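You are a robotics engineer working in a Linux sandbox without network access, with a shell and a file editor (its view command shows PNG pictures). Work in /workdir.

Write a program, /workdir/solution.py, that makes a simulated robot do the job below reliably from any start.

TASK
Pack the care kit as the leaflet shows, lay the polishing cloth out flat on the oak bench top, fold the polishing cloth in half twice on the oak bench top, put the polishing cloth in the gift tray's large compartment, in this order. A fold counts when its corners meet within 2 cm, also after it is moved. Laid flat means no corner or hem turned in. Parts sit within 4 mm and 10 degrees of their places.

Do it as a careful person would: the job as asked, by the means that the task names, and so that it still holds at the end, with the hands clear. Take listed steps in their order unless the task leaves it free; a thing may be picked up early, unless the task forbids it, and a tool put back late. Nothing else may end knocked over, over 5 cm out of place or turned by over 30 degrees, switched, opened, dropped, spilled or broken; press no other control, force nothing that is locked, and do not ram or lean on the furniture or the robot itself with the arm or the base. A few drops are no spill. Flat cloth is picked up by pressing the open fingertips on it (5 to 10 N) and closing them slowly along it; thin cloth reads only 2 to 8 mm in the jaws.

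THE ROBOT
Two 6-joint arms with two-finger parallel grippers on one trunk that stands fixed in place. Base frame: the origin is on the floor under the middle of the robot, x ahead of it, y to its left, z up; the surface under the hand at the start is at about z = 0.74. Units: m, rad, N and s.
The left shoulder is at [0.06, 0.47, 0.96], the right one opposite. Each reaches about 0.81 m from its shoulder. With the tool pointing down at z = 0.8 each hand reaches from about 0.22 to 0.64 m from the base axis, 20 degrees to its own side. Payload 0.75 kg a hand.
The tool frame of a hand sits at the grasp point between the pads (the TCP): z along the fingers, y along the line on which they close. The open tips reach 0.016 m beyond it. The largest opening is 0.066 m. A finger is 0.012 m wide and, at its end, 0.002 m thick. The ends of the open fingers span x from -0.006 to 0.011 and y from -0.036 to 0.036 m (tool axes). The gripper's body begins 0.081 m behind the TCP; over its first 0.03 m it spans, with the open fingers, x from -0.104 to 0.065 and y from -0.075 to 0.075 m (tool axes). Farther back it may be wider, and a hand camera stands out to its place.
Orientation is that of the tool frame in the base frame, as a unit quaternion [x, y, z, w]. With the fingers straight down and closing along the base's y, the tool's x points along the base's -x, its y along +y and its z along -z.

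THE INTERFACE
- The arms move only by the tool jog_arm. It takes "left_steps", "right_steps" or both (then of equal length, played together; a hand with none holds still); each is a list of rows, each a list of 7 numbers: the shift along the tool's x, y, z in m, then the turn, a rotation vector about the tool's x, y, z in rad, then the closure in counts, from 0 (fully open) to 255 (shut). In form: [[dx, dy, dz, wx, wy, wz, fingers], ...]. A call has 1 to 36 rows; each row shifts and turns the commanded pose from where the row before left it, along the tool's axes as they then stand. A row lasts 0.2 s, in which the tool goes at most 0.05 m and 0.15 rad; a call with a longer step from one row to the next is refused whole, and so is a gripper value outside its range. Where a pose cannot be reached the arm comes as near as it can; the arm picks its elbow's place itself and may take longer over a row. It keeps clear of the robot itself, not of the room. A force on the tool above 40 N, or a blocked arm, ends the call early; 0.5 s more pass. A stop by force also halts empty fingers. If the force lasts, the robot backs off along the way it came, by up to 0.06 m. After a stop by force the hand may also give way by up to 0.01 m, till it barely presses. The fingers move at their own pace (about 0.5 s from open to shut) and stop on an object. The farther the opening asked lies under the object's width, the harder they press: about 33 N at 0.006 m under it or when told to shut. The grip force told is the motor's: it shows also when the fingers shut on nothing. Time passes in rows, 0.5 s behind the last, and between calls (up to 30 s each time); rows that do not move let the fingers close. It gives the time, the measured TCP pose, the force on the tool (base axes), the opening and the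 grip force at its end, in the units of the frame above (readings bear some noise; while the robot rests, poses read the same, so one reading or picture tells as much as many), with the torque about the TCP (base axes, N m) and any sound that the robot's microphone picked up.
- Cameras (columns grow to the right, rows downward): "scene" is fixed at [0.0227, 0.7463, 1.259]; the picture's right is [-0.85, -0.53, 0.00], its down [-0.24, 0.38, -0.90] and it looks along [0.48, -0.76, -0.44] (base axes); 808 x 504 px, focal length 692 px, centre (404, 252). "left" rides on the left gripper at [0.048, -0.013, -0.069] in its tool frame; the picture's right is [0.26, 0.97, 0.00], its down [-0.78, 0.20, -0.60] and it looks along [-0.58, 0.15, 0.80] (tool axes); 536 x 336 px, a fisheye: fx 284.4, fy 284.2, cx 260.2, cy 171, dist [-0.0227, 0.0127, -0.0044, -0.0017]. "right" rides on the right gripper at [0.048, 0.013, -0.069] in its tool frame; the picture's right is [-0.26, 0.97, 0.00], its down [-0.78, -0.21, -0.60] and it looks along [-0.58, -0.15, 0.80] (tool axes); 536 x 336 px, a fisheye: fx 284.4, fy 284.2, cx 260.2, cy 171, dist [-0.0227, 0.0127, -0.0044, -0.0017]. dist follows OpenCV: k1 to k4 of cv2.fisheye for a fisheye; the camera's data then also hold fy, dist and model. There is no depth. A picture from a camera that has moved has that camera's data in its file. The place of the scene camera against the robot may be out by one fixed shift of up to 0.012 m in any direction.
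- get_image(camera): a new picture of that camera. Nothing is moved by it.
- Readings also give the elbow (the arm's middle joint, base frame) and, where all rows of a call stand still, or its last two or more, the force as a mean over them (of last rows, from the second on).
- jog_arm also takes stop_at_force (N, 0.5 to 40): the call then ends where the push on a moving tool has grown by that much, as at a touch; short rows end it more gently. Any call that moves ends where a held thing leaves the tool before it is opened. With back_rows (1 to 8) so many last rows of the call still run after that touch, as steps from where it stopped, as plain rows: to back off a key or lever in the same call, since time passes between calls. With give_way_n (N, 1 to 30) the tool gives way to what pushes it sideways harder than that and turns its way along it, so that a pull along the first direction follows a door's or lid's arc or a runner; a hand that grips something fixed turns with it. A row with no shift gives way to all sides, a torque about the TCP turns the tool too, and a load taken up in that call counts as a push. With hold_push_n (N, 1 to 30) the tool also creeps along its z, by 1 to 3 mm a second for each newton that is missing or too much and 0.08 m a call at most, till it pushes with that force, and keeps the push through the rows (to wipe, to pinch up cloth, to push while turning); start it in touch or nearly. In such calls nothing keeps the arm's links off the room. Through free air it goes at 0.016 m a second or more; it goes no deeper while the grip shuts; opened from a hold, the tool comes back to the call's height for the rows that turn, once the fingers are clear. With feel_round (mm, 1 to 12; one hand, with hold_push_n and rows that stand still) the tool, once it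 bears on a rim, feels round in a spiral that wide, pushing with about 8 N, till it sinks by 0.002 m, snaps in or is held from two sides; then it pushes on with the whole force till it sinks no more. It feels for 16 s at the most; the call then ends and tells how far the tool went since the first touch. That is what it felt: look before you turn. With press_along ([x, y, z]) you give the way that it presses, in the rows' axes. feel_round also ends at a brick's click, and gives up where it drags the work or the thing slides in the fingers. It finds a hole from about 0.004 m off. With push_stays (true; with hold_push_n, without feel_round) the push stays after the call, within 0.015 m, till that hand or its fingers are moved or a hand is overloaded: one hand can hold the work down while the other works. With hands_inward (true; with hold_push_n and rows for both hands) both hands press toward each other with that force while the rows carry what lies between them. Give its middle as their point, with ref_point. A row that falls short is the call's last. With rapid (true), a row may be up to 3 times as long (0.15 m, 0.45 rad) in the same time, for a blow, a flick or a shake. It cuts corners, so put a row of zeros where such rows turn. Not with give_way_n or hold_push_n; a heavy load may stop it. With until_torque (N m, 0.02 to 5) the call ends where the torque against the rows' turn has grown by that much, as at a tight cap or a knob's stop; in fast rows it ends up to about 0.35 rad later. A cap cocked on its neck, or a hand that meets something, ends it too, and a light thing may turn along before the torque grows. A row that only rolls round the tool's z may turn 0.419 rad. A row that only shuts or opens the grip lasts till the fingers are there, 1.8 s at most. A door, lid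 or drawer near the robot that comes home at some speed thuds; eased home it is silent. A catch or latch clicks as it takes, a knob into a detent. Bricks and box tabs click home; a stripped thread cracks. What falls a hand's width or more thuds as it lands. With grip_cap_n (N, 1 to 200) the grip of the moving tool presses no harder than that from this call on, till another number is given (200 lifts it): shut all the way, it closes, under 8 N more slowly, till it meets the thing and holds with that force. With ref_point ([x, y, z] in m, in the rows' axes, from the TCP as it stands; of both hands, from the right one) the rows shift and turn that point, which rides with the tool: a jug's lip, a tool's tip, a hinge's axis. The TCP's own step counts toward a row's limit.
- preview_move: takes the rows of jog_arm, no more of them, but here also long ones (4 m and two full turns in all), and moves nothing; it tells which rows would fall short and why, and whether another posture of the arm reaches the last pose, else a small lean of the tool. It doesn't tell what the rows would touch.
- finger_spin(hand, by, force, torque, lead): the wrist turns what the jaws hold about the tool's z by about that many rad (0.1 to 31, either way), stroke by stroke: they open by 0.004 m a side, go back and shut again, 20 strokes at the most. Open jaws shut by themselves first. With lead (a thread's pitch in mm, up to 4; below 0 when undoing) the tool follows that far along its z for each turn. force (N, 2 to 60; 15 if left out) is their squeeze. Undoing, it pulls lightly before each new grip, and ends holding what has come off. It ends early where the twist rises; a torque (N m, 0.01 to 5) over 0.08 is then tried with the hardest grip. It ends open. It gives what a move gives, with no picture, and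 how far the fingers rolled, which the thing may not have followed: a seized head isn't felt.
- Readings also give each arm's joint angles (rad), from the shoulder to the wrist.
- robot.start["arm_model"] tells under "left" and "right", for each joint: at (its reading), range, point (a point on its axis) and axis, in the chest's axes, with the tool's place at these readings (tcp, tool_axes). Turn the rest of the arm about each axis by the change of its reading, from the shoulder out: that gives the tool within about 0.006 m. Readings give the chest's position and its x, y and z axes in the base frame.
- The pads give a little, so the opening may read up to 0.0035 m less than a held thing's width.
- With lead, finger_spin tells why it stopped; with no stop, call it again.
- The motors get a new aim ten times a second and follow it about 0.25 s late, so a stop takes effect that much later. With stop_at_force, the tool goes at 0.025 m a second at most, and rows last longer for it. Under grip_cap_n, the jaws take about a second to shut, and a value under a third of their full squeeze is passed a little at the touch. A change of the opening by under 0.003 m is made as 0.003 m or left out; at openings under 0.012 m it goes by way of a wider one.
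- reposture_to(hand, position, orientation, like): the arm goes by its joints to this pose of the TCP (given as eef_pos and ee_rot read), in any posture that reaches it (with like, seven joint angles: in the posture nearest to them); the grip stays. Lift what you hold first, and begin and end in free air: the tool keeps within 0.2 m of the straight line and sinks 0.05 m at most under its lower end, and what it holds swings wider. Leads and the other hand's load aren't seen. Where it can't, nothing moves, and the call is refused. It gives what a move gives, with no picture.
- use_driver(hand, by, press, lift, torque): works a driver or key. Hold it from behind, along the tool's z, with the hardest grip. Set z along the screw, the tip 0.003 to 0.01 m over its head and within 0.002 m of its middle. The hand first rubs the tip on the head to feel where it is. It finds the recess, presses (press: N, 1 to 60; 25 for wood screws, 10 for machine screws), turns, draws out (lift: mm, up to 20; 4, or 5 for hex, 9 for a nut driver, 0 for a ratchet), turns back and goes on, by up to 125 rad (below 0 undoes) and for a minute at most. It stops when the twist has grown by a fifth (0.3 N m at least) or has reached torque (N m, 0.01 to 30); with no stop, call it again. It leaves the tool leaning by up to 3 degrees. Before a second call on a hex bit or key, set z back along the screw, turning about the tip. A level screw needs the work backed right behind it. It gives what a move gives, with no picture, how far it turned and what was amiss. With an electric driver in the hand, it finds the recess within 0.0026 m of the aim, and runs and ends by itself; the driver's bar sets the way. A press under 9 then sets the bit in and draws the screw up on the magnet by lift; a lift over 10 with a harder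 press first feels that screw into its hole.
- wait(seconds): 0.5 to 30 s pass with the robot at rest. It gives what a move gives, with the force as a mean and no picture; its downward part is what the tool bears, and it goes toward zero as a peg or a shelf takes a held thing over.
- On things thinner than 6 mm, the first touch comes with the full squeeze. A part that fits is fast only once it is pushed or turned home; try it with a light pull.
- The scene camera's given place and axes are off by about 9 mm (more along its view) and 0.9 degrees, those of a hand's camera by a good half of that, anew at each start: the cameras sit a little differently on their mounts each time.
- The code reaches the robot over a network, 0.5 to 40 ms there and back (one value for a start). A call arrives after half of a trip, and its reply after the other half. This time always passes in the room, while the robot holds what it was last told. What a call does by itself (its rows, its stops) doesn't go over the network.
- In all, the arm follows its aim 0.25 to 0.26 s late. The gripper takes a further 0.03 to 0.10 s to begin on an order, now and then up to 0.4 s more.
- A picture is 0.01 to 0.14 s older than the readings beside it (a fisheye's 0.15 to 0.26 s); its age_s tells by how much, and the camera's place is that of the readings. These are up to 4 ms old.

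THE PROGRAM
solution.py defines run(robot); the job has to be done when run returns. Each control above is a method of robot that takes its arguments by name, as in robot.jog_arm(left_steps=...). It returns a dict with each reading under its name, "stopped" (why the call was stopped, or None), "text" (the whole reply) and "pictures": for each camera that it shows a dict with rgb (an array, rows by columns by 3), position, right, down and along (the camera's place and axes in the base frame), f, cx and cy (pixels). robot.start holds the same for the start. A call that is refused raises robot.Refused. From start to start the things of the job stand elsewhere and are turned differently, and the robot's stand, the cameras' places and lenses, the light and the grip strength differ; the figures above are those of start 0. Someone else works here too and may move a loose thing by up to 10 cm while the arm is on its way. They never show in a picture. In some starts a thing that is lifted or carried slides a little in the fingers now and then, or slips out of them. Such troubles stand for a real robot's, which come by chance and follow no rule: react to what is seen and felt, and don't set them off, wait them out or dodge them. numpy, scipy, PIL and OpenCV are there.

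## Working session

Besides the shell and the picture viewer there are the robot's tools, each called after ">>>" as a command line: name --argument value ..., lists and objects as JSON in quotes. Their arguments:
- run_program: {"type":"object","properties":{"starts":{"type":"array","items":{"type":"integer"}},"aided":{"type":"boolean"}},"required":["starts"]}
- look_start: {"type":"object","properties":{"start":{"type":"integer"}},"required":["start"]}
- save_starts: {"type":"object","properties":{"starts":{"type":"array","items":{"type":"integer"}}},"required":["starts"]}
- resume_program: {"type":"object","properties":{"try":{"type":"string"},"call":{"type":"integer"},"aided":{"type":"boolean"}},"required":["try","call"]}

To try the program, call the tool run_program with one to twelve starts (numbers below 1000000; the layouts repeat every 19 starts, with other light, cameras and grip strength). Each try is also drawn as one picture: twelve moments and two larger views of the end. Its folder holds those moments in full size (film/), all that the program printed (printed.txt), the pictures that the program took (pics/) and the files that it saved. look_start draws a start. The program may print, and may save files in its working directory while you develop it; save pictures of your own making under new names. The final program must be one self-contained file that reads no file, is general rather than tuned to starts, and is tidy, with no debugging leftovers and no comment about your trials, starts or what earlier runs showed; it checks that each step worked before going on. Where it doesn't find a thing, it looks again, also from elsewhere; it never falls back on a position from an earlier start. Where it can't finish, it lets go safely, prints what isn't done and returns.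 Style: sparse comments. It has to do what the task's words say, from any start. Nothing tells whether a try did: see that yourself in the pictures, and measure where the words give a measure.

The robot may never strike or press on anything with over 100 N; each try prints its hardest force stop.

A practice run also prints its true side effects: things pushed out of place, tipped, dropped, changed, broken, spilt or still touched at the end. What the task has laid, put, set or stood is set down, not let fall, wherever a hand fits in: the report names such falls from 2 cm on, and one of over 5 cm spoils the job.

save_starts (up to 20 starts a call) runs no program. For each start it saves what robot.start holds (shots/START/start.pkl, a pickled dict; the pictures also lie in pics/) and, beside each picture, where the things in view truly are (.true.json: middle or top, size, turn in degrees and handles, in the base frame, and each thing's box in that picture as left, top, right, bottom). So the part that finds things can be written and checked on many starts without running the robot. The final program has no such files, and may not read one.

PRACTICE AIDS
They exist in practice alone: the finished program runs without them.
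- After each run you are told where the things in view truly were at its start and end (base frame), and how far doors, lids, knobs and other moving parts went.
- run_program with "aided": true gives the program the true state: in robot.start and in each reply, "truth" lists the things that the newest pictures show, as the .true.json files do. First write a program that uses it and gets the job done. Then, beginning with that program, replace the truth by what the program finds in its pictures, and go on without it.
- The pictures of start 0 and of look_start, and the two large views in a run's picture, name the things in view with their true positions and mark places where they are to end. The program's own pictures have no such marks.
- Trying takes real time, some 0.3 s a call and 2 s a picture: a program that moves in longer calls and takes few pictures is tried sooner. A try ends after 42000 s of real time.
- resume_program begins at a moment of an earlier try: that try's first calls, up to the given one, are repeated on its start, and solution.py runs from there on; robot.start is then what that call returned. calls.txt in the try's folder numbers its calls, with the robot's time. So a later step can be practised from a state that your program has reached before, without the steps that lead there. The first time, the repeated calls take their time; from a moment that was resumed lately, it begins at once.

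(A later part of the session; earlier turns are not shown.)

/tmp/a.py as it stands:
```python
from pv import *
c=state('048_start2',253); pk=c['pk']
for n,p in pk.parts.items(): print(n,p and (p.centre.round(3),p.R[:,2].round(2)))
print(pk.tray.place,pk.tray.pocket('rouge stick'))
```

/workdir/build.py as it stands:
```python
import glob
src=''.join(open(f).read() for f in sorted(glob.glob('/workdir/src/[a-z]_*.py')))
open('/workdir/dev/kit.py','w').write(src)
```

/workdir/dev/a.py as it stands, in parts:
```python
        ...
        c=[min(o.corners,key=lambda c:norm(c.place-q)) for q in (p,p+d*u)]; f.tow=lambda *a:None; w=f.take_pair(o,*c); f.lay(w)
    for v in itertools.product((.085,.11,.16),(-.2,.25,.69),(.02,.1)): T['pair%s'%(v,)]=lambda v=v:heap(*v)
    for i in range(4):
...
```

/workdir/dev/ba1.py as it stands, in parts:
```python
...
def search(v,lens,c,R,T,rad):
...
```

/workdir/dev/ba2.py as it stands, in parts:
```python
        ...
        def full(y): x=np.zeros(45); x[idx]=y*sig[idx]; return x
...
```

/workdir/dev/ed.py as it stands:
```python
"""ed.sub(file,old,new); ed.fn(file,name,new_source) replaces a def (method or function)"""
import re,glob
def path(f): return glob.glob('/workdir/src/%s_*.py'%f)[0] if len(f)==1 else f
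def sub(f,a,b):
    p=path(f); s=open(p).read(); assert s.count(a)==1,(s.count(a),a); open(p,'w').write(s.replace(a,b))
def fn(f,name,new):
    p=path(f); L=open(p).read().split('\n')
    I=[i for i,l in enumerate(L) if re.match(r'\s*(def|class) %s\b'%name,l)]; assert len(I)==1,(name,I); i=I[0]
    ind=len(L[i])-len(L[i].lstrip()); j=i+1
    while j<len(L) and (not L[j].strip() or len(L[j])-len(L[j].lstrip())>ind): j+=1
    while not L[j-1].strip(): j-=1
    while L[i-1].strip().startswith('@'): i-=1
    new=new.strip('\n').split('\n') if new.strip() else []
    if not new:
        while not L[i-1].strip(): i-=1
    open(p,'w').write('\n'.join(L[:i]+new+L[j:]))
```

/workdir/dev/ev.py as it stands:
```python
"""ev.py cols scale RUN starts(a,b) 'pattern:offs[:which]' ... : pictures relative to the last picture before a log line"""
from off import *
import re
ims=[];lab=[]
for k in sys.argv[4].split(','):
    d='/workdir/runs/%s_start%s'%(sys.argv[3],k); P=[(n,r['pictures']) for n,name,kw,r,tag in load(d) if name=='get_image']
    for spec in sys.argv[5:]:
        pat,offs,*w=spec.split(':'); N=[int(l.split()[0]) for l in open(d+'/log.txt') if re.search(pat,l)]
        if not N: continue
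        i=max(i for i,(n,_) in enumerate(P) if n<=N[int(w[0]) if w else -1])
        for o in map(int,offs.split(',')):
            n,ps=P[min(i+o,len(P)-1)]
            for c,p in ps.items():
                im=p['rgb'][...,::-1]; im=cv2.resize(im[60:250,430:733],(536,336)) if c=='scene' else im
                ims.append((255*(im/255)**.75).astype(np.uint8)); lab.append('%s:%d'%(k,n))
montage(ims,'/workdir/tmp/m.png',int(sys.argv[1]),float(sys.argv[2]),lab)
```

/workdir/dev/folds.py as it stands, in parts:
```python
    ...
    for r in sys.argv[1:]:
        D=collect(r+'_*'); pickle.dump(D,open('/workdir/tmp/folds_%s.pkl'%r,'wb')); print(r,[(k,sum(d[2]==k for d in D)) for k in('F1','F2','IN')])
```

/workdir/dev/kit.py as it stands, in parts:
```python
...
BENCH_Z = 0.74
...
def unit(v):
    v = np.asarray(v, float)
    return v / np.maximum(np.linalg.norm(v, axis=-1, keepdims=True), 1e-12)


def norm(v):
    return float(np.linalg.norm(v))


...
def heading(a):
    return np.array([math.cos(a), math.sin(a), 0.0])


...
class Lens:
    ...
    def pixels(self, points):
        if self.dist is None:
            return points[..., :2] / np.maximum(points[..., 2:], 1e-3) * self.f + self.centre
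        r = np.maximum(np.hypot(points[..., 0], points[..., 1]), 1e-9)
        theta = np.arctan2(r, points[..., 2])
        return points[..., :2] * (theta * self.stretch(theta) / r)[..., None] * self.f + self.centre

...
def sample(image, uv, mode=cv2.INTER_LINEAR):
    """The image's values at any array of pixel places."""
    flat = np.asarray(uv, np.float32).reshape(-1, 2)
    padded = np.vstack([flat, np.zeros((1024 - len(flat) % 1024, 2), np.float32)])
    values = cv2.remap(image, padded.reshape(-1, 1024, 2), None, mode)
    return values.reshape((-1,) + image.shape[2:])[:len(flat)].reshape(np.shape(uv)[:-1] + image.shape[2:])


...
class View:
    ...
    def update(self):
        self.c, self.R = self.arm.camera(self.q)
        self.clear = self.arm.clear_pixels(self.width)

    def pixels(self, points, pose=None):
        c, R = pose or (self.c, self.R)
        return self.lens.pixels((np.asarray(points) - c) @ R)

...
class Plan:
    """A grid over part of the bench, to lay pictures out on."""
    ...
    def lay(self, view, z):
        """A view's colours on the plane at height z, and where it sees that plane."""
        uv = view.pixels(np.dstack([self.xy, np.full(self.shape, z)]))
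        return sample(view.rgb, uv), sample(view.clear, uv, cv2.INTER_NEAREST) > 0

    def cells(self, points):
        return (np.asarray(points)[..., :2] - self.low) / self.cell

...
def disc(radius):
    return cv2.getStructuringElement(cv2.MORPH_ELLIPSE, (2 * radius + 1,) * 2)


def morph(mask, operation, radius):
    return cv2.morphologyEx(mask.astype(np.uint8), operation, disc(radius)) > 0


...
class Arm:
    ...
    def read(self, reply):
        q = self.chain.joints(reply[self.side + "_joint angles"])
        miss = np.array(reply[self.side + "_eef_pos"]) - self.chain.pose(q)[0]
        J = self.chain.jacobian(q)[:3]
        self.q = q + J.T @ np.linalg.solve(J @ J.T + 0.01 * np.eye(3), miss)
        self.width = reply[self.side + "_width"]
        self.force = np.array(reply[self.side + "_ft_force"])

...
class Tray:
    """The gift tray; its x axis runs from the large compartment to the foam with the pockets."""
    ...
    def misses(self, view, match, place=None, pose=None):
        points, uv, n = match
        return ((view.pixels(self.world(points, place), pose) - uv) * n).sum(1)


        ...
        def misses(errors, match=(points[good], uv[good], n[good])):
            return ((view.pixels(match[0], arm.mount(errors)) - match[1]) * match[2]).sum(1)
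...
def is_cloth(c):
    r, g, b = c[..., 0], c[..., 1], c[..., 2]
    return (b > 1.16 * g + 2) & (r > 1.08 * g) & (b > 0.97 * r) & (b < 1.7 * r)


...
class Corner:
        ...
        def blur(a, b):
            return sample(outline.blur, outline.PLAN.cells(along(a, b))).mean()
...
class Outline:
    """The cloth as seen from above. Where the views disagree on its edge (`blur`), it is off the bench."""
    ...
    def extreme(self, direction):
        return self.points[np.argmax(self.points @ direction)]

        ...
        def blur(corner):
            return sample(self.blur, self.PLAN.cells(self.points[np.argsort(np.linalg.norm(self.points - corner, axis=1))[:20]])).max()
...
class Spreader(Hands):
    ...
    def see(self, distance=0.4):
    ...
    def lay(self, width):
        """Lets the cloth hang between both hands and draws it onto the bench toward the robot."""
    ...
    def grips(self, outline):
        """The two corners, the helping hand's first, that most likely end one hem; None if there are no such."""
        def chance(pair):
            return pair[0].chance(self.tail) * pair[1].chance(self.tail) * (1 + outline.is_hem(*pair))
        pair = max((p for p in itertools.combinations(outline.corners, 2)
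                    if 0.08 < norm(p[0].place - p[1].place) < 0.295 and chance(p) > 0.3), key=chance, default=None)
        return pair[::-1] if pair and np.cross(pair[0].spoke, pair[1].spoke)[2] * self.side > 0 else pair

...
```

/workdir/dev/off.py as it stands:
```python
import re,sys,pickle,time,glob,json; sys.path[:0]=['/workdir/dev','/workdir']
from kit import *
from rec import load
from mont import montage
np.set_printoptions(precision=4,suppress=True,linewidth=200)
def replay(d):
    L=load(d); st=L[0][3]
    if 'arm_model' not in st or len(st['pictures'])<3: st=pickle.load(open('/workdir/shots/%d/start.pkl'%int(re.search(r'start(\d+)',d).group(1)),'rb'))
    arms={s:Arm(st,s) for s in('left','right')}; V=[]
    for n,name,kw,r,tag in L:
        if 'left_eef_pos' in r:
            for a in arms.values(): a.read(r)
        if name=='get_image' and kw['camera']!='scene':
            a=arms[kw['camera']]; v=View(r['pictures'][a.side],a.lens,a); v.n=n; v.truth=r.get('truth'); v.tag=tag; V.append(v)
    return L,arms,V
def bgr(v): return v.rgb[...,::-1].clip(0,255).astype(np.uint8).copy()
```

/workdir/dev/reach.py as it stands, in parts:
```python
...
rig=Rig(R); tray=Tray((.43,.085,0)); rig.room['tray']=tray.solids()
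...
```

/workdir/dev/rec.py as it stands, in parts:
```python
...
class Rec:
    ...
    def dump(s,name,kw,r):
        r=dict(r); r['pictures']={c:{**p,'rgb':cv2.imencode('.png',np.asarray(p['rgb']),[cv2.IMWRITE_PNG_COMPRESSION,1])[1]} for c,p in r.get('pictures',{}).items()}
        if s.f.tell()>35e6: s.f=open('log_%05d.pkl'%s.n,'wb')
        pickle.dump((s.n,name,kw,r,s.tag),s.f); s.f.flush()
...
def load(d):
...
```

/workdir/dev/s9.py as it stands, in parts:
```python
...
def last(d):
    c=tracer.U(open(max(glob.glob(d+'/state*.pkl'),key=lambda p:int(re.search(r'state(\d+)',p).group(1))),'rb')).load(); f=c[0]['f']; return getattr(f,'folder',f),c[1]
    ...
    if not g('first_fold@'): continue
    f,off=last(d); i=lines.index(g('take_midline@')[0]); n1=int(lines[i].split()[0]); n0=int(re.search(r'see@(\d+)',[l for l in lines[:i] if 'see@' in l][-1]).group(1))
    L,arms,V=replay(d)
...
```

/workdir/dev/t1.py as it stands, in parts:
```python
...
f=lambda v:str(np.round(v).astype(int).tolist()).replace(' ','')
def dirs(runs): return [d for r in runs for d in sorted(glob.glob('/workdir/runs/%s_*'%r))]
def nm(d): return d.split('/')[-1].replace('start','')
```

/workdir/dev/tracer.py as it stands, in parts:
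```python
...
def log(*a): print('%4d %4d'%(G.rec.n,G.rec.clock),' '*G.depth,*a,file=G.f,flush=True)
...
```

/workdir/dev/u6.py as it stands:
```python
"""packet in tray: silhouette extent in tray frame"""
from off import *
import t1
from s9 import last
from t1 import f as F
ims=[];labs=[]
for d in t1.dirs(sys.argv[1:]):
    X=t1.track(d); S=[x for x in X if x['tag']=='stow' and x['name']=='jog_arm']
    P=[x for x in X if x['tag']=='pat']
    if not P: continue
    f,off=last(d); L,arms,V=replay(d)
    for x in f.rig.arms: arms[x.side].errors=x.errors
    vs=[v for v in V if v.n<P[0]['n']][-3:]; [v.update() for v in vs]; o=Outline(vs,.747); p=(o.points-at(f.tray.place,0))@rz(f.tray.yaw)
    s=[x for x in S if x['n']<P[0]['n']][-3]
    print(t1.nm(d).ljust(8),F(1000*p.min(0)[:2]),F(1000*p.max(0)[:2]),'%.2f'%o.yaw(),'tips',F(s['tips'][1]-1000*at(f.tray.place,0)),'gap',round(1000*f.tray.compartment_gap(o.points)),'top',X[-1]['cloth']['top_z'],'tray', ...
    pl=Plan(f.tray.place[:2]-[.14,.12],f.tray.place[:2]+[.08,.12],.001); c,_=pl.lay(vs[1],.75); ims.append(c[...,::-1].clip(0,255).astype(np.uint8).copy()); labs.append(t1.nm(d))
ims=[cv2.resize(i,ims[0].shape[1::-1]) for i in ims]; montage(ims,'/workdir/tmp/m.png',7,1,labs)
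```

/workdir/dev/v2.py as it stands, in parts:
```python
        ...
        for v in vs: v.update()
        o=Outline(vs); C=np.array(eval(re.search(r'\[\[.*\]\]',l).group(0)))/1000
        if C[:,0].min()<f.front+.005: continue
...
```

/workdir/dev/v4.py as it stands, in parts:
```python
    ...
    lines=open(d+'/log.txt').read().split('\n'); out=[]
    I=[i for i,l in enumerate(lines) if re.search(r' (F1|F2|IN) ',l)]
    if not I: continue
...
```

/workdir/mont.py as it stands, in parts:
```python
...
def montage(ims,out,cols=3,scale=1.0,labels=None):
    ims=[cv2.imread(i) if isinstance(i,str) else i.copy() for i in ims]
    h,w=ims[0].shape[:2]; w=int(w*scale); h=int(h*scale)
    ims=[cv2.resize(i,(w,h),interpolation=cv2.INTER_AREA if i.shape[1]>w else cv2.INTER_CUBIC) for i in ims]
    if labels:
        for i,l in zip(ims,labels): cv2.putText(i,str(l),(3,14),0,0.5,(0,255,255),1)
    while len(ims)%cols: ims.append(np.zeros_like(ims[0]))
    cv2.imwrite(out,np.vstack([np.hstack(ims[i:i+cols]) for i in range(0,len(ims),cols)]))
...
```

```bash
cd /workdir/dev; grep -E "take_hem|pinch|lay@" ../runs/113_start9/log.txt | cut -c1-150; python3 ev.py 3 0.8 113 9 'pinch right:-2,-1,0:1'
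```

```text
  31   61     pinch right True 3.4 [-75, 27, -24]
  72  144      pinch right True 2.5 [33, -4, -19]
  72  144     take_hem@65 right  w66.1/2.5 [[420,-196,1],[376,-95,1],[390,-298,2],[478,-299,1]] 0.28
 145  271      pinch left True 2.5 [-18, 2, -9]
 145  271     take_hem@138 left  w2.5/65.8 [[311,-266,7],[454,-115,21],[508,-112,1],[316,-161,1]] 0.49
 153  286      pinch right True 1.7 [-2, -18, -13]
 153  286     take_hem@145 right  w1.7/1.7 [[326,-257,9],[450,-109,18],[508,-112,1],[314,-97,11]] 0.50
 169  322     lay@153   w30.0/12.0 [[315,-332,1],[581,-337,1],[598,-60,1],[323,-70,1]] 0.98
 218  419    pinched
```

View /workdir/tmp/m.png

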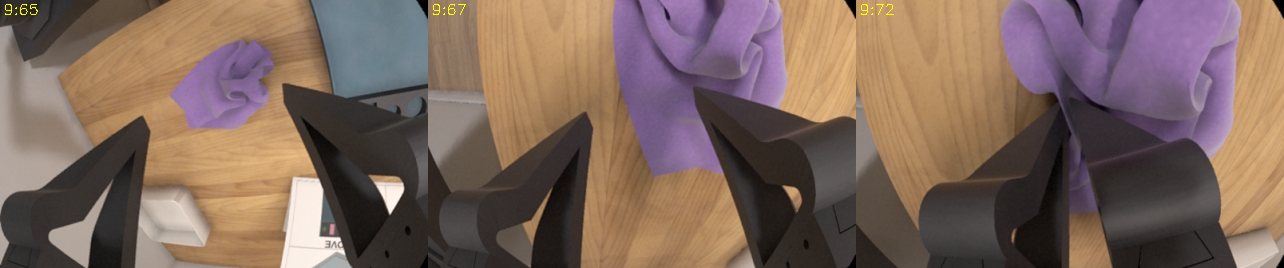

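```bash
cd /workdir/dev; python3 - <<'EOF'
from ed import *
sub('l','if 0.08 < norm(p[0].place','if 0.06 < norm(p[0].place')
sub('a.py','(.085,.11,.16)','(.062,.11,.16)')
EOF
python3 ../build.py; for k in 10 15; do grep -A8 " stow@" ../runs/114_start$k/log.txt | cut -c1-140; done; timeout 500 python3 a.py 'pair|pat'; python3 u6.py 114
```

```text
 261  502   stow@238   w18.0/30.5 [[334,10,6],[322,24,9],[353,-5,7],[330,23,8]] 0.28
 267  513   see@261  share 0.28 c[395, 80] short 111  w18.0/66.0 [[334,10,6],[322,24,9],[353,-5,7],[330,23,8]] 0.28
 267  513   IN [[19, -15, 1], [-4, 13, 2], [-12, 14, 3]] 42 42
 267  513   size [154, 157] 0.28 gap 5
 267  513   pat@267 RAISED Trouble('the hand has no room at the cloth')
 267  513   recover@267   w18.0/66.0 [[334,10,6],[322,24,9],[353,-5,7],[330,23,8]] 0.28
 273  525   see@267  share 0.28 c[395, 80] short 110  w18.0/66.0 [[334,10,6],[322,24,9],[353,-5,7],[330,23,8]] 0.28
 273  525  finish@0   w18.0/66.0 [[334,10,6],[322,24,9],[353,-5,7],[330,23,8]] 0.28
 262  513   stow@239   w18.5/29.4 [[313,41,6],[319,46,12],[319,41,11],[319,38,6]] 0.26
 268  523   see@262  share 0.25 c[393, 97] short 104  w18.5/65.5 [[313,41,6],[319,46,12],[319,41,11],[319,38,6]] 0.26
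 268  523   IN [[6, -3, 0], [6, 0, 5], [6, 5, 6]] 8 10
 268  523   size [144, 148] 0.25 gap 6
 268  523   pat@268 RAISED Trouble('the hand has no room at the cloth')
 268  523   recover@268   w18.5/65.5 [[313,41,6],[319,46,12],[319,41,11],[319,38,6]] 0.26
 274  535   see@268  share 0.25 c[394, 96] short 103  w18.5/65.5 [[313,41,6],[319,46,12],[319,41,11],[319,38,6]] 0.26
 274  535  finish@0   w18.5/65.5 [[313,41,6],[319,46,12],[319,41,11],[319,38,6]] 0.26
5 pat {'tray': 3}
14 pat {'tray': 3}
114_0    [-114,-65] [47,79] 0.07 tips [-45,53,17] gap 8 top 0.767 tray [0,0]
114_12   [-124,-73] [43,80] 0.16 tips [-45,57,20] gap 3 top 0.767 tray [0,0]
114_13   [-119,-76] [39,82] -0.05 tips [-46,58,20] gap 8 top 0.781 tray [0,0]
114_16   [-118,-66] [38,81] 0.03 tips [-45,57,20] gap 9 top 0.768 tray [0,0]
114_2    [-121,-67] [45,78] 0.10 tips [-43,58,21] gap 6 top 0.767 tray [0,0]
114_3    [-120,-74] [41,76] 0.13 tips [-44,55,18] gap 7 top 0.766 tray [0,0]
114_4    [-121,-85] [41,81] -0.03 tips [-43,54,20] gap 6 top 0.774 tray [0,0]
114_5    [-123,-73] [36,70] 0.00 tips [-43,55,21] gap 4 top 0.77 tray [0,0]
114_7    [-111,-63] [45,82] 0.02 tips [-43,56,20] gap 9 top 0.766 tray [0,0]
```

```bash
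cd /workdir/dev; cat s9.py | head -12; sed -n '/^class Plan/,/^def /p' ../src/b_view.py; sed -n '/^class View/,/^class /p' ../src/b_view.py | head -70; cat ../src/f_survey.py
```

```text
from off import *
import tracer
from tracer import mm
def last(d):
    c=tracer.U(open(max(glob.glob(d+'/state*.pkl'),key=lambda p:int(re.search(r'state(\d+)',p).group(1))),'rb')).load(); f=c[0]['f']; return getattr(f,'folder',f),c[1]
def corners(r,off):
    t=[t for t in r.get('truth') or [] if t['name']=='polishing cloth']; return (np.array(t[0]['own_corners'])+off-[0,0,.74])*1000 if t else None
if __name__=='__main__':
  print('per hand: miss at touch (own frame), drift in gather | asym at 2cm, 9cm (x, z), hanging, final')
  for d in sorted(sum((glob.glob('/workdir/runs/%s_*'%r) for r in sys.argv[1:]),[])):
    lines=open(d+'/log.txt').read().split('\n'); g=lambda p:[l for l in lines if p in l and 'RAISED' not in l]
    if not g('first_fold@'): continue
class Plan:
    """A grid over part of the bench, to lay pictures out on."""

    def __init__(self, low, high, cell):
        self.low, self.cell = np.array(low, float), cell
        self.xy = np.dstack(np.meshgrid(*[np.arange(a, b, cell) for a, b in zip(low, high)]))
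        self.shape = self.xy.shape[:2]

    def lay(self, view, z):
        """A view's colours on the plane at height z, and where it sees that plane."""
        uv = view.pixels(np.dstack([self.xy, np.full(self.shape, z)]))
        return sample(view.rgb, uv), sample(view.clear, uv, cv2.INTER_NEAREST) > 0

    def cells(self, points):
        return (np.asarray(points)[..., :2] - self.low) / self.cell

    def places(self, cells):
        return self.low + np.asarray(cells) * self.cell

    def fill(self, polygon):
        mask = np.zeros(self.shape, np.uint8)
        return cv2.fillPoly(mask, [np.round(self.cells(polygon) * 8).astype(np.int32)], 1, shift=3) > 0


def disc(radius):
class View:
    """A picture with the best known pose of the camera that took it."""

    def __init__(self, picture, lens, arm=None):
        self.lens, self.arm = lens, arm
        self.rgb = np.asarray(picture["rgb"], np.float32)
        if arm is None:
            self.c = np.array(picture["position"], float)
            self.R = np.column_stack([picture[k] for k in ("right", "down", "along")])
            self.rgb = self.rgb * self.gains(np.ones(3, np.float32))
            self.clear = np.ones(lens.shape, np.uint8)
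        else:
            self.q, self.width = arm.q.copy(), arm.width
            arm.gains = self.gains(arm.gains)
            self.rgb = self.rgb * arm.gains
            self.update()

    def gains(self, before):
        """Channel gains that give the bench its usual colour."""
        coarse = self.rgb[::4, ::4]
        wood = coarse[is_wood(coarse * before) & (coarse[..., 0] > 90)]
        if len(wood) < 400:
            return before
        level = np.percentile(wood[:, 0], 70)
        return (np.array([175, 125, 76]) / np.median(wood / wood[:, :1], 0) / level).astype(np.float32)

    def update(self):
        self.c, self.R = self.arm.camera(self.q)
        self.clear = self.arm.clear_pixels(self.width)

    def pixels(self, points, pose=None):
        c, R = pose or (self.c, self.R)
        return self.lens.pixels((np.asarray(points) - c) @ R)

    def rays(self, uv):
        return self.lens.rays(uv) @ self.R.T

    def on_plane(self, uv, z):
        d = self.rays(uv)
        return self.c + d * ((z - self.c[2]) / np.minimum(d[..., 2:], -0.02))

    def sees(self, points, screens=()):
        """Which points are in the picture, and hidden neither by the fingers nor by the given solids."""
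        seen = sample(self.clear, self.pixels(points), cv2.INTER_NEAREST) > 0
        if screens:
            sight = points[:, None] + unit(self.c - points)[:, None] * np.geomspace(0.003, 0.12, 24)[:, None]
            for solid in screens:
                seen &= solid.gaps(sight.reshape(-1, 3)).reshape(sight.shape[:2]).min(1) > 0
        return seen

    def normals(self, points, along, outward, pose=None):
        uv = self.pixels(points, pose)
        t = unit(self.pixels(points + 1e-4 * unit(along), pose) - uv)
        n = np.stack([-t[..., 1], t[..., 0]], -1)
        out = self.pixels(points + 1e-4 * unit(outward), pose) - uv
        return uv, n * np.sign((out * n).sum(-1, keepdims=True))

    def find_edges(self, uv, n, reach, level, accept, clear=None):
        """Looks along each normal for a change of colour that `level` rates highly; gives which were found, and where."""
        steps = np.arange(-reach - 3, reach + 3.1, 0.5)
        places = uv[:, None] + n[:, None] * steps[:, None]
        colours = sample(self.rgb, places, cv2.INTER_CUBIC)
        free = sample(self.clear if clear is None else clear, places, cv2.INTER_NEAREST) > 0
        rise, steps = level(colours[:, 8:-4] - colours[:, 4:-8]), steps[6:-6]
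        good = accept(colours[:, 1:-11], colours[:, 11:-1], rise) & free[:, 1:-11] & free[:, 11:-1]
        good &= (rise >= np.roll(rise, 1, 1)) & (rise > np.roll(rise, -1, 1))
        good[:, [0, -1]] = False
        k = np.argmax(good * rise * np.exp(-(steps / reach) ** 2), 1).clip(1, len(steps) - 2)
        i = np.arange(len(k))
        a, b, c = rise[i, k - 1], rise[i, k], rise[i, k + 1]


def is_cloth(c):
    r, g, b = c[..., 0], c[..., 1], c[..., 2]
    return (b > 1.16 * g + 2) & (r > 1.08 * g) & (b > 0.97 * r) & (b < 1.7 * r)


def is_pale(c):
    return (c.min(-1) > 70) & (c.min(-1) > 0.68 * c.max(-1)) & (c[..., 0] > 0.97 * c[..., 2])


def viewpoint(rig, arm, target, distance, toward, slant, yaw=None, ray=(-0.35, 0.0, 0.94)):
    """Joint angles from which the hand's camera looks at a target, slanted toward a bearing, or nearly so."""
    options = []
    for relax in (0, 0.15, 0.3, 0.45, 0.6, 0.9):
        sight = heading(toward) * math.sin(slant) - UP * math.cos(slant)
        sight = sight + relax * unit(at(target - arm.chain.shoulder, 0))
        for turn in np.arange(-3, 3.1, 0.25):
            R = swing(downward(turn) @ ray, sight) @ downward(turn)
            q = arm.solve(arm.facing(target, distance, R, ray), R, 0.005)
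            if q is not None and abs(q[3]) < 1.4 and q[4] > 0.25:
                options.append((8 * relax + (np.abs(q - arm.goal).max() if yaw is None else 2 * abs(wrap(turn - yaw))), q))
    options.sort(key=lambda option: option[0])
    return next((q for _, q in options if rig.arm_gap(arm, q, OPEN) > 0.025 and rig.apart(arm, q) > 0.025), None)


def inspect(rig, arm, target, distance, ways):
    """Pictures of a target from those of the given bearings and slants that the arm can manage."""
    views = []
    for way in ways:
        with contextlib.suppress(Trouble):
            rig.go(arm, viewpoint(rig, arm, target, distance, *way), OPEN, alone=False, still=1)
            views.append(rig.look(arm))
    return views


def sweep(rig, ahead):
    """Pictures of the whole bench from high up."""
    views = []
    for aside, leans in ((0.2, (-0.12, 0.25, 0.6)), (0.46, (0.6, 0.25, -0.12))):
        for lean in leans:
            tracks = {}
            for arm in rig.arms:
                R = downward(0, lean)
                tracks[arm] = [arm.solve(np.array([ahead, aside * arm.outward, 1.27]) + arm.chain.hand * R[:, 2], R)]
            rig.follow(tracks, opening=OPEN, still=1)
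            views += [rig.look(arm) for arm in rig.arms]
    return views


def find_tray(rig, tray, arm, views=()):
    """Brings the tray's place up to date, from the given views or else from new ones."""
    for distance in (0.0, 0.3, 0.42):
        if distance:
            views = inspect(rig, arm, at(tray.place, Tray.TOP), distance, ((-1.2 * arm.outward, 0.5), (-0.3 * arm.outward, 0.4)))
        if views and tray.follow(views):
            rig.room["tray"] = tray.solids()
            return
    raise Trouble("the gift tray is nowhere to be seen")


def survey(rig):
    """Finds the tray and calibrates the arms on it; gives the tray and all the pictures taken."""
    views, tray = [], None
    for ahead in (0.32, 0.38):
        views += sweep(rig, ahead)
        fingers = {arm: match_fingers(arm, [v for v in views if v.arm is arm]) for arm in rig.arms}
        for view in views:
            view.update()
        tray = Tray.find(views)
        if tray:
            break
    else:
        raise Trouble("the gift tray was not found")
    rig.room["unseen"] = [Solid(at(tray.place, BENCH_Z), np.eye(3), (1, 1, 0.09))]
    close = []
    for arm in rig.arms:
        s = arm.outward
        for distance, toward, slant, yaw in ((0.36, 0, 0.35, 0), (0.25, 0, 0.5, -0.3), (0.26, -1.2, 0.6, -1.2),
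                                             (0.33, -1.2, 0.2, -1.7), (0.26, 0.5, 0.45, 0.6)):
            rig.go(arm, viewpoint(rig, arm, at(tray.place, Tray.TOP), distance, toward * s, slant, yaw * s), still=1)
            close.append(rig.look(arm))
        rig.park(arm)
    calibrate(tray, close, fingers, (25, 12))
    fits = calibrate(tray, close + views, fingers, (6, 3))
    if np.median(fits[:len(close)]) < 0.6:
        raise Trouble("the gift tray's edges were not found")
    del rig.room["unseen"]
    rig.room["tray"] = tray.solids()
    return tray, close + views
```

```bash
cd /workdir/dev; df -h /workdir | tail -1; cat > d1.py <<'EOF'
"""d1.py RUNS: cache fold views (see + close) with truth into tmp/fold/"""
from off import *
import t1,os
from s9 import last
os.makedirs('/workdir/tmp/fold',exist_ok=True)
def slim(v):
    v.update(); v=copy.copy(v); v.arm=None; v.truth=None; v.rgb=v.rgb.astype(np.float16); return v
for d in t1.dirs(sys.argv[1:]):
    lines=open(d+'/log.txt').read().split('\n'); I=[i for i,l in enumerate(lines) if re.search(r' (F1|F2|IN) ',l) and ' see@' in lines[i-1]]
    if not I: continue
    try: f,off=last(d); L,arms,V=replay(d)
    except Exception as e: print(d,e); continue
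    for x in f.rig.arms: arms[x.side].errors=x.errors
    for i in I:
        l=lines[i-1]; n1,n0=int(l.split()[0]),int(re.search(r'see@(\d+)',l).group(1)); t=lines[i].split()[2]
        c=np.array(eval(re.search(r'\[\[.*\]\]',l).group(0)))/1000
        pickle.dump(dict(views=[slim(v) for v in V if n0<v.n<=n1],close=[slim(v) for v in V if n1<v.n<=n1+9 and v.tag=='close'+t],c=c),open('/workdir/tmp/fold/%s_%s_%d.pkl'%(t,t1.nm(d),n1),'wb'))
EOF
(python3 d1.py 107 109 111 113 &  python3 d1.py 106 110 112 114; wait); ls ../tmp/fold | cut -c1-2 | sort | uniq -c
cat > d2.py <<'EOF'
from off import *
import tracer
def cases(t):
    for p in sorted(glob.glob('/workdir/tmp/fold/%s*.pkl'%t)):
        x=pickle.load(open(p,'rb')); x['name']=p.split('/')[-1][3:-4]; c=x['c']; x['t']=p.split('/')[-1][:2]
        for v in x['views']+x['close']: v.rgb=v.rgb.astype(np.float32)
        x['err']=1000*(min(max(norm(c[0]-c[1]),norm(c[3]-c[2])),max(norm(c[0]-c[3]),norm(c[1]-c[2]))) if x['t']=='F1' else max(norm(a-b) for a in c for b in c))
        x['z']=.742+(x['t']=='IN')*(Tray.FLOOR-BENCH_Z); yield x
def edges(v):
    g=np.log(v.rgb.sum(-1)+20); g=cv2.GaussianBlur(g,(0,0),1.0)
    gxx,gyy,gxy=[cv2.Sobel(g,cv2.CV_32F,a,b,ksize=3)/4 for a,b in((2,0),(0,2),(1,1))]
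    return np.abs(gxx+gyy)/2+np.hypot((gxx-gyy)/2,gxy)
if __name__=='__main__':
    ims=[];labs=[]
    for x in cases(sys.argv[1]):
        if not float(sys.argv[2])<=x['err']<float(sys.argv[3]): continue
        o=Outline(x['views'],x['z']); c=x['c']; m=o.centre; h=.1
        if x['t']=='F1':
            P=min(([0,1],[3,2]),([0,3],[1,2]),key=lambda P:max(norm(c[a]-c[b]) for a,b in P)); m=c[max(P,key=lambda p:norm(c[p[0]]-c[p[1]]))].mean(0); m=m+.03*unit(o.centre-m); h=.07
        pl=Plan(m[:2]-h,m[:2]+h,h/90)
        for v in x['views'][:3]:
            im=pl.lay(v,x['z'])[0][:180,:180,::-1].clip(0,255).astype(np.uint8).copy()
            for p in c: cv2.circle(im,tuple(pl.cells(p).astype(int).tolist()),1,(0,255,0),-1)
            ims.append(im); labs.append('%s %d'%(x['name'],x['err']))
    montage(ims[:45],'/workdir/tmp/m.png',9,1,labs)
EOF
python3 d2.py F1 18 999
```

```text
/dev/vda        252G   11G   71G  14% /
     74 F1
     61 F2
    103 IN
```

View /workdir/tmp/m.png

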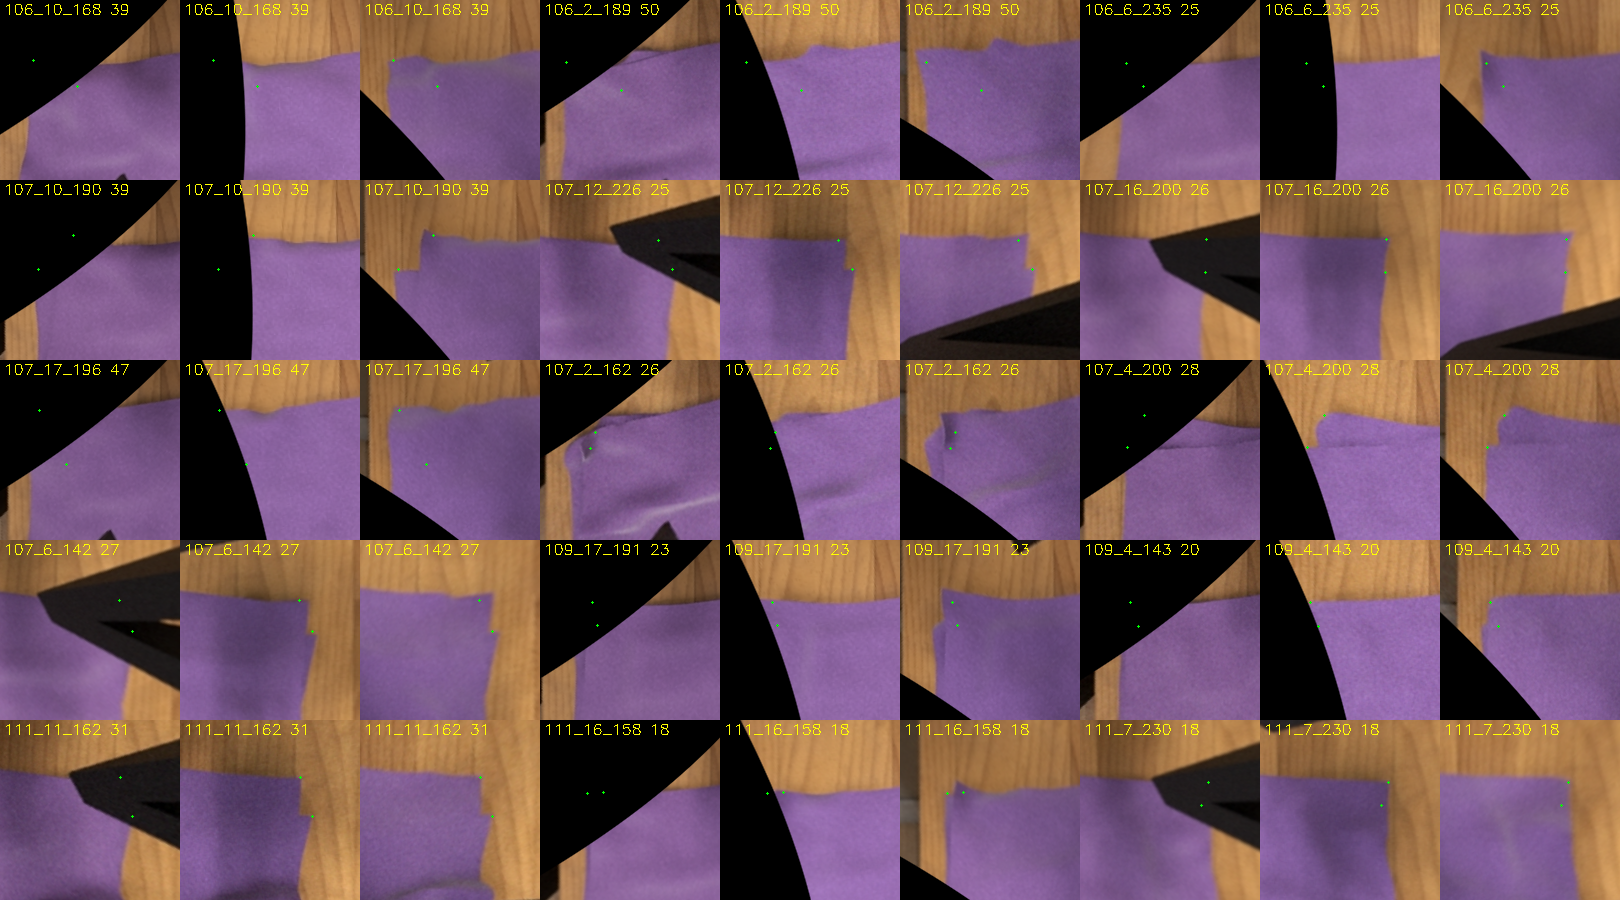

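```bash
cd /workdir/dev; cat > d3.py <<'EOF'
from d2 import *
rows=[]
for x in cases('F1'):
    o=Outline(x['views'],x['z']); c=x['c']; a=heading(o.yaw()); b=-np.cross(UP,a)
    P=min(([0,1],[3,2]),([0,3],[1,2]),key=lambda P:max(norm(c[a]-c[b]) for a,b in P)); P=sorted(P,key=lambda p:-c[p[0]][0]); s=''
    W=[]
    for k,p in zip((1,-1),P):
        t=o.extreme(k*a+b); m=t-.02*k*a; w=(o.hem(m,b)-o.hem(m-.14*b,-b))@b; m=t-.05*k*a; w2=(o.hem(m,b)-o.hem(m-.14*b,-b))@b; d=c[p[0]]-c[p[1]]; W+=[w*1000,w2*1000,abs(d@b)*1000,abs(d@a)*1000]
    wm=(o.hem(o.centre+.07*b,b)-o.hem(o.centre-.07*b,-b))@b
    m=o.hem(o.centre+.07*b,b); L=[(o.hem(m-dd*b+.14*a,a)-o.hem(m-dd*b-.14*a,-a))@a*1000 for dd in(.02,.04,.12)]
    rows.append((x['err'],x['name'],W,wm*1000,L,o.share))
for e,n,W,wm,L,sh in sorted(rows): print('%2d %-11s far %3d %3d|%2d %2d near %3d %3d|%2d %2d mid %3d L %3d %3d %3d %.2f'%(e,n,*W,wm,*L,sh)) if e>12 or hash(n)%3==0 else 0
EOF
python3 d3.py
```

```text
 5 113_18_171  far 133 135| 0  4 near 139 131| 2  4 mid 136 L 273 271 277 0.48
 6 111_10_155  far 139 137| 1  1 near 137 135| 0  5 mid 137 L 279 275 277 0.49
 6 111_13_166  far 139 137| 2  5 near 139 132| 4  4 mid 137 L 279 275 273 0.48
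 7 112_102_494 far 132 131| 0  3 near 133 131| 5  3 mid 139 L 278 274 279 0.48
 7 114_16_187  far 139 139| 4  1 near 135 135| 0  6 mid 137 L 277 273 275 0.48
 9 106_1_182   far 137 135| 5  3 near 136 129| 3  8 mid 137 L 280 272 275 0.48
 9 109_6_181   far 135 134| 0  8 near 135 132| 1  2 mid 139 L 277 273 281 0.48
 9 113_15_196  far 141 141| 2  2 near 139 135| 1  8 mid 137 L 279 275 277 0.49
 9 113_1_173   far 135 136| 2  3 near 137 133| 4  6 mid 139 L 281 279 275 0.49
 9 109_5_155   far 141 136| 6  5 near 143 139| 4  6 mid 139 L 283 280 278 0.50
10 113_17_178  far 137 135| 5  4 near 135 131| 9  5 mid 137 L 279 275 278 0.48
11 114_0_160   far 133 133| 3  1 near 133 127| 2  7 mid 137 L 279 275 275 0.48
11 107_15_160  far 139 137| 4  6 near 137 133| 5  5 mid 137 L 271 271 275 0.48
11 106_7_247   far 139 139| 3  3 near 138 133| 4  8 mid 139 L 281 281 277 0.49
11 111_0_153   far 137 135| 5  4 near 137 131| 4 10 mid 136 L 283 279 279 0.49
12 114_5_223   far 139 141| 3  1 near 147 139| 2 10 mid 139 L 281 279 276 0.50
12 113_16_165  far 140 141| 0  5 near 137 133| 1  3 mid 139 L 279 275 275 0.49
12 114_2_285   far 135 133| 1  2 near 135 133| 2 12 mid 139 L 284 279 278 0.48
12 109_0_190   far 137 135| 6  0 near 133 129| 0 10 mid 137 L 285 279 277 0.48
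14 112_105_632 far 139 141| 5  3 near 139 135| 3  6 mid 137 L 275 272 277 0.49
14 114_12_162  far 141 143| 4  5 near 143 134| 6 11 mid 137 L 285 281 277 0.49
14 109_13_171  far 137 137| 6  0 near 135 131| 0  7 mid 135 L 278 277 277 0.48
14 113_9_233   far 137 139|10  7 near 135 129| 3 14 mid 133 L 283 279 280 0.49
14 114_10_183  far 137 138| 2  2 near 137 135| 0 10 mid 137 L 281 275 276 0.49
15 106_0_158   far 137 139|11  3 near 131 137|10  6 mid 147 L 275 273 280 0.50
15 114_4_186   far 141 139| 5  1 near 127 127| 3 11 mid 137 L 279 279 279 0.48
16 106_4_254   far 143 141| 6 13 near 141 137| 1  2 mid 143 L 281 280 279 0.51
17 106_5_163   far 139 136| 3  1 near 139 137|13 10 mid 137 L 278 275 277 0.49
18 111_16_158  far 139 139| 1  2 near 135 133| 1 12 mid 136 L 282 279 277 0.49
18 111_7_230   far 137 139|17  6 near 143 137| 0  8 mid 141 L 282 280 277 0.50
20 109_4_143   far 137 139| 3  2 near 141 137|19  5 mid 136 L 272 279 277 0.49
23 109_17_191  far 135 135| 8  3 near 133 131|17  4 mid 139 L 272 283 277 0.48
25 106_6_235   far 133 133| 5  8 near 139 135|18 12 mid 143 L 277 279 283 0.50
25 107_12_226  far 131 131|22  9 near 133 131| 9  8 mid 145 L 276 282 279 0.49
26 107_16_200  far 139 138|25  3 near 148 135|21  8 mid 133 L 276 276 277 0.48
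26 107_2_162   far 121 127| 8  9 near 122 130|12  5 mid 133 L 283 286 276 0.46
27 107_6_142   far 132 131|23 10 near 123 129| 4  3 mid 147 L 274 278 270 0.48
28 107_4_200   far 129 131| 2 13 near 152 139|25 11 mid 136 L 274 278 273 0.48
31 112_100_505 far 129 129|28  8 near 137 131| 2 15 mid 137 L 277 279 274 0.47
31 111_11_162  far 141 141|30  8 near 143 133| 5  5 mid 143 L 273 278 281 0.50
33 113_2_175   far 131 131| 4  2 near 125 129|32  6 mid 140 L 274 271 274 0.47
39 107_10_190  far 135 133| 1 15 near 147 141|27 26 mid 147 L 269 287 274 0.51
39 106_10_168  far 137 139| 9 14 near 133 129|20 33 mid 139 L 280 285 287 0.50
43 114_13_300  far 131 131| 3 34 near 139 139|31 29 mid 139 L 273 299 285 0.50
47 107_17_196  far 127 133| 2  5 near 133 128|42 19 mid 140 L 273 273 275 0.47
50 106_2_189   far 141 143| 4 21 near 135 130|21 43 mid 137 L 294 286 277 0.49
68 114_13_180  far 126 127| 3 35 near 145 145|55 39 mid 147 L 272 269 289 0.52
```

```bash
cd /workdir/dev; python3 d2.py F2 24 999
```

```text
(no output)
```

View /workdir/tmp/m.png

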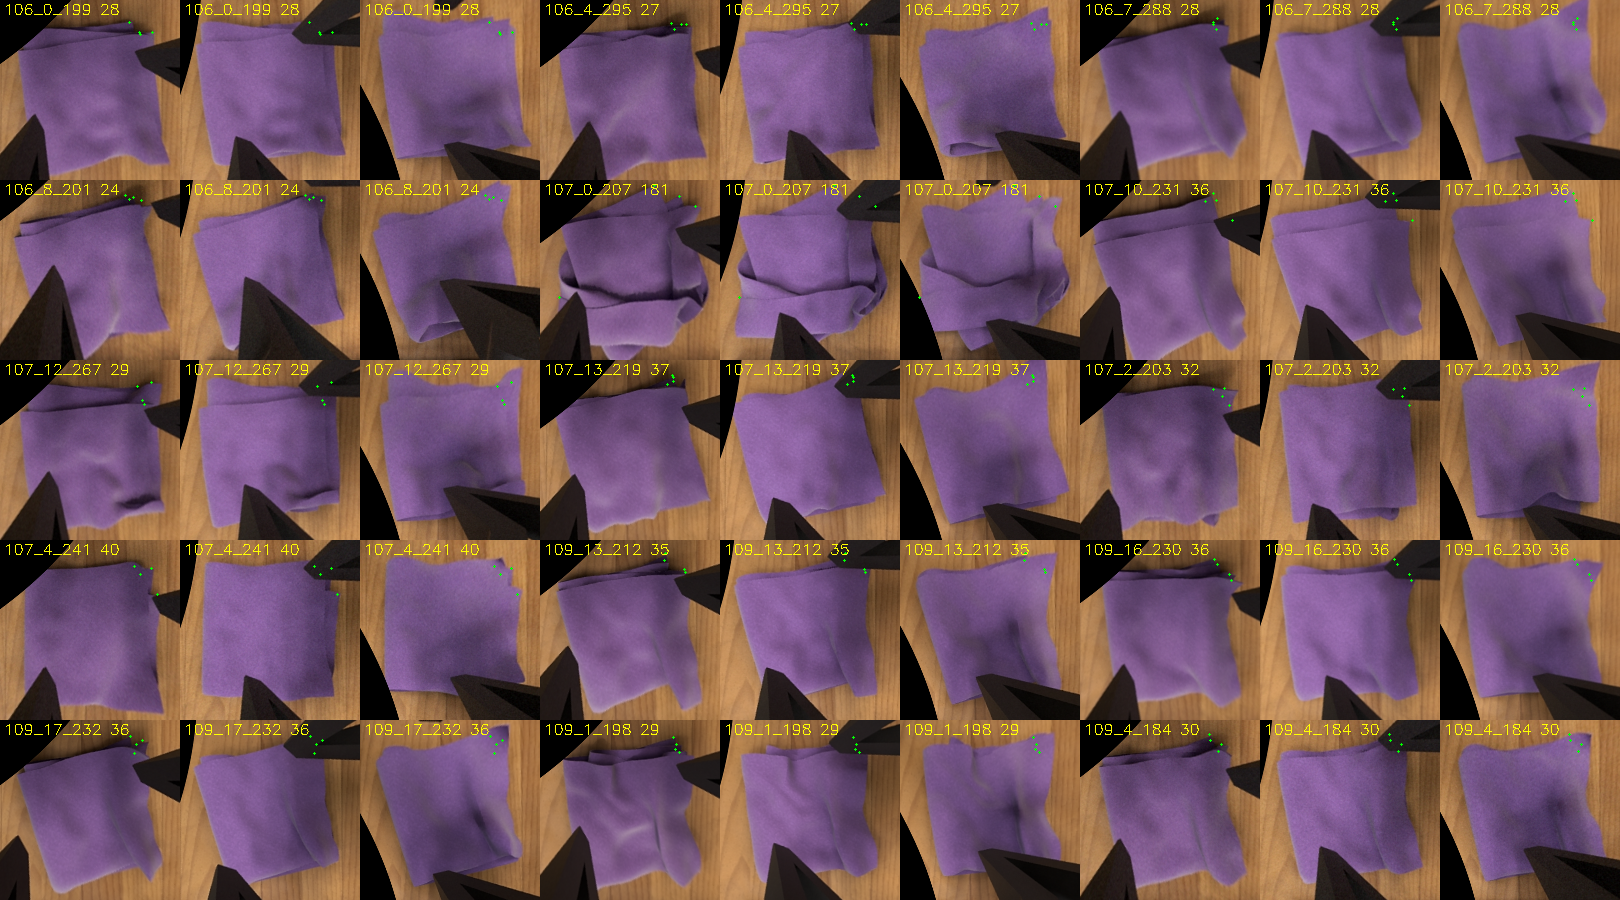

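```bash
cd /workdir/dev; cat > d4.py <<'EOF'
from d2 import *
rows=[]
for x in cases(sys.argv[1]):
    o=Outline(x['views'],x['z']); c=x['c']; r=cv2.minAreaRect((o.points[:,:2]*1000).astype(np.float32)); z=np.sort(r[1])
    box=np.array([at(p/1000,0) for p in cv2.boxPoints(r)]); miss=o.misses(box)*1000; k=np.argmin(np.linalg.norm(box-at(np.median(c,0),0),axis=1))
    inner=morph(o.mask,cv2.MORPH_ERODE,11); E=[]
    for v in x['views']:
        e=edges(v)*cv2.erode((is_cloth(cv2.blur(v.rgb,(3,3)))&(v.clear>0)).astype(np.uint8),disc(3)); uv=v.pixels(np.c_[o.PLAN.xy[inner],np.full(inner.sum(),o.z)])
        E.append((sample(e.astype(np.float32),uv)>.03).sum())
    rows.append((x['err'],x['name'],z,o.share,o.share*280**2/z.prod(),miss[k],miss.max(),max(E),1000*max(norm((a-b)[:2]) for a in c for b in c)))
for e,n,z,sh,fill,m,mx,E,p in sorted(rows): print('%3d %3d %-11s %3d %3d %.3f %.2f m%2d %2d E%3d'%(e,p,n,*z,sh,fill,m,mx,E)) if n>'110' or e>35 else 0
EOF
python3 d4.py F2
```

```text
  7   5 114_3_222   140 145 0.249 0.95 m 9  9 E  0
  7   6 114_15_235  139 149 0.249 0.94 m 9  9 E  0
  8   8 113_18_214  137 149 0.242 0.92 m10 10 E  0
  9   6 114_16_238  139 151 0.251 0.93 m11 11 E  0
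  9   7 112_103_719 138 149 0.244 0.93 m10 10 E  0
 10  10 114_5_274   141 153 0.251 0.91 m12 12 E  0
 11   8 114_2_336   139 149 0.248 0.93 m 8 12 E  0
 12   5 111_14_194  144 154 0.255 0.89 m13 13 E  0
 12   9 111_13_207  138 157 0.248 0.89 m 9 11 E  0
 13   8 112_102_535 136 143 0.225 0.91 m 7 16 E 11
 13  12 112_104_428 143 147 0.250 0.93 m11 11 E  0
 13  13 113_1_214   136 161 0.224 0.80 m 5 35 E 18
 14  13 113_16_206  131 154 0.234 0.90 m12 14 E 67
 14  14 111_17_205  138 152 0.249 0.92 m 4 12 E  0
 15  14 114_12_213  140 153 0.252 0.92 m13 13 E  0
 15  14 113_17_219  140 155 0.252 0.91 m11 15 E  0
 15  12 111_10_196  146 154 0.262 0.91 m13 16 E  2
 15  15 113_8_241   140 153 0.254 0.92 m11 13 E  0
 16   6 113_11_218  138 151 0.246 0.92 m 9 12 E  0
 16   7 112_101_361 138 147 0.240 0.92 m 7 13 E  0
 16  11 114_0_211   140 143 0.244 0.95 m10 10 E  0
 17  14 111_3_216   140 149 0.248 0.92 m 8 15 E  2
 18  17 111_4_183   142 159 0.256 0.88 m13 13 E  0
 18  15 111_12_209  142 160 0.259 0.89 m 9 12 E  0
 20  15 113_6_270   142 150 0.250 0.91 m 6 16 E  1
 20  20 113_15_237  141 141 0.237 0.93 m10 10 E  0
 20  20 112_105_673 141 158 0.257 0.90 m 9 16 E  0
 22  19 111_0_194   144 154 0.258 0.91 m 7 12 E  0
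 24  24 114_7_268   143 149 0.242 0.88 m12 13 E  0
 26  26 111_7_271   142 162 0.266 0.90 m10 11 E  0
 27  26 113_9_274   145 151 0.257 0.92 m11 12 E  0
 29  16 113_5_224   145 152 0.247 0.87 m 9 21 E  1
 32  32 111_11_203  147 165 0.253 0.81 m12 26 E 13
 35  30 109_13_212  146 156 0.240 0.82 m18 26 E 10
 36  29 109_16_230  146 154 0.251 0.87 m13 16 E  0
 36  27 111_15_220  143 155 0.244 0.86 m13 17 E 35
 36  19 109_17_232  144 148 0.239 0.87 m15 15 E 20
 36  36 107_10_231  148 161 0.260 0.85 m16 24 E 65
 37  11 107_13_219  144 151 0.249 0.89 m10 15 E  0
 40  39 107_4_241   147 159 0.271 0.90 m12 12 E  0
 45  45 114_10_234  151 152 0.251 0.85 m17 26 E 23
120 120 114_13_351  146 150 0.252 0.90 m10 17 E 57
122 119 114_4_237   146 160 0.245 0.82 m28 28 E234
181 181 107_0_207   163 185 0.288 0.74 m26 42 E364
```

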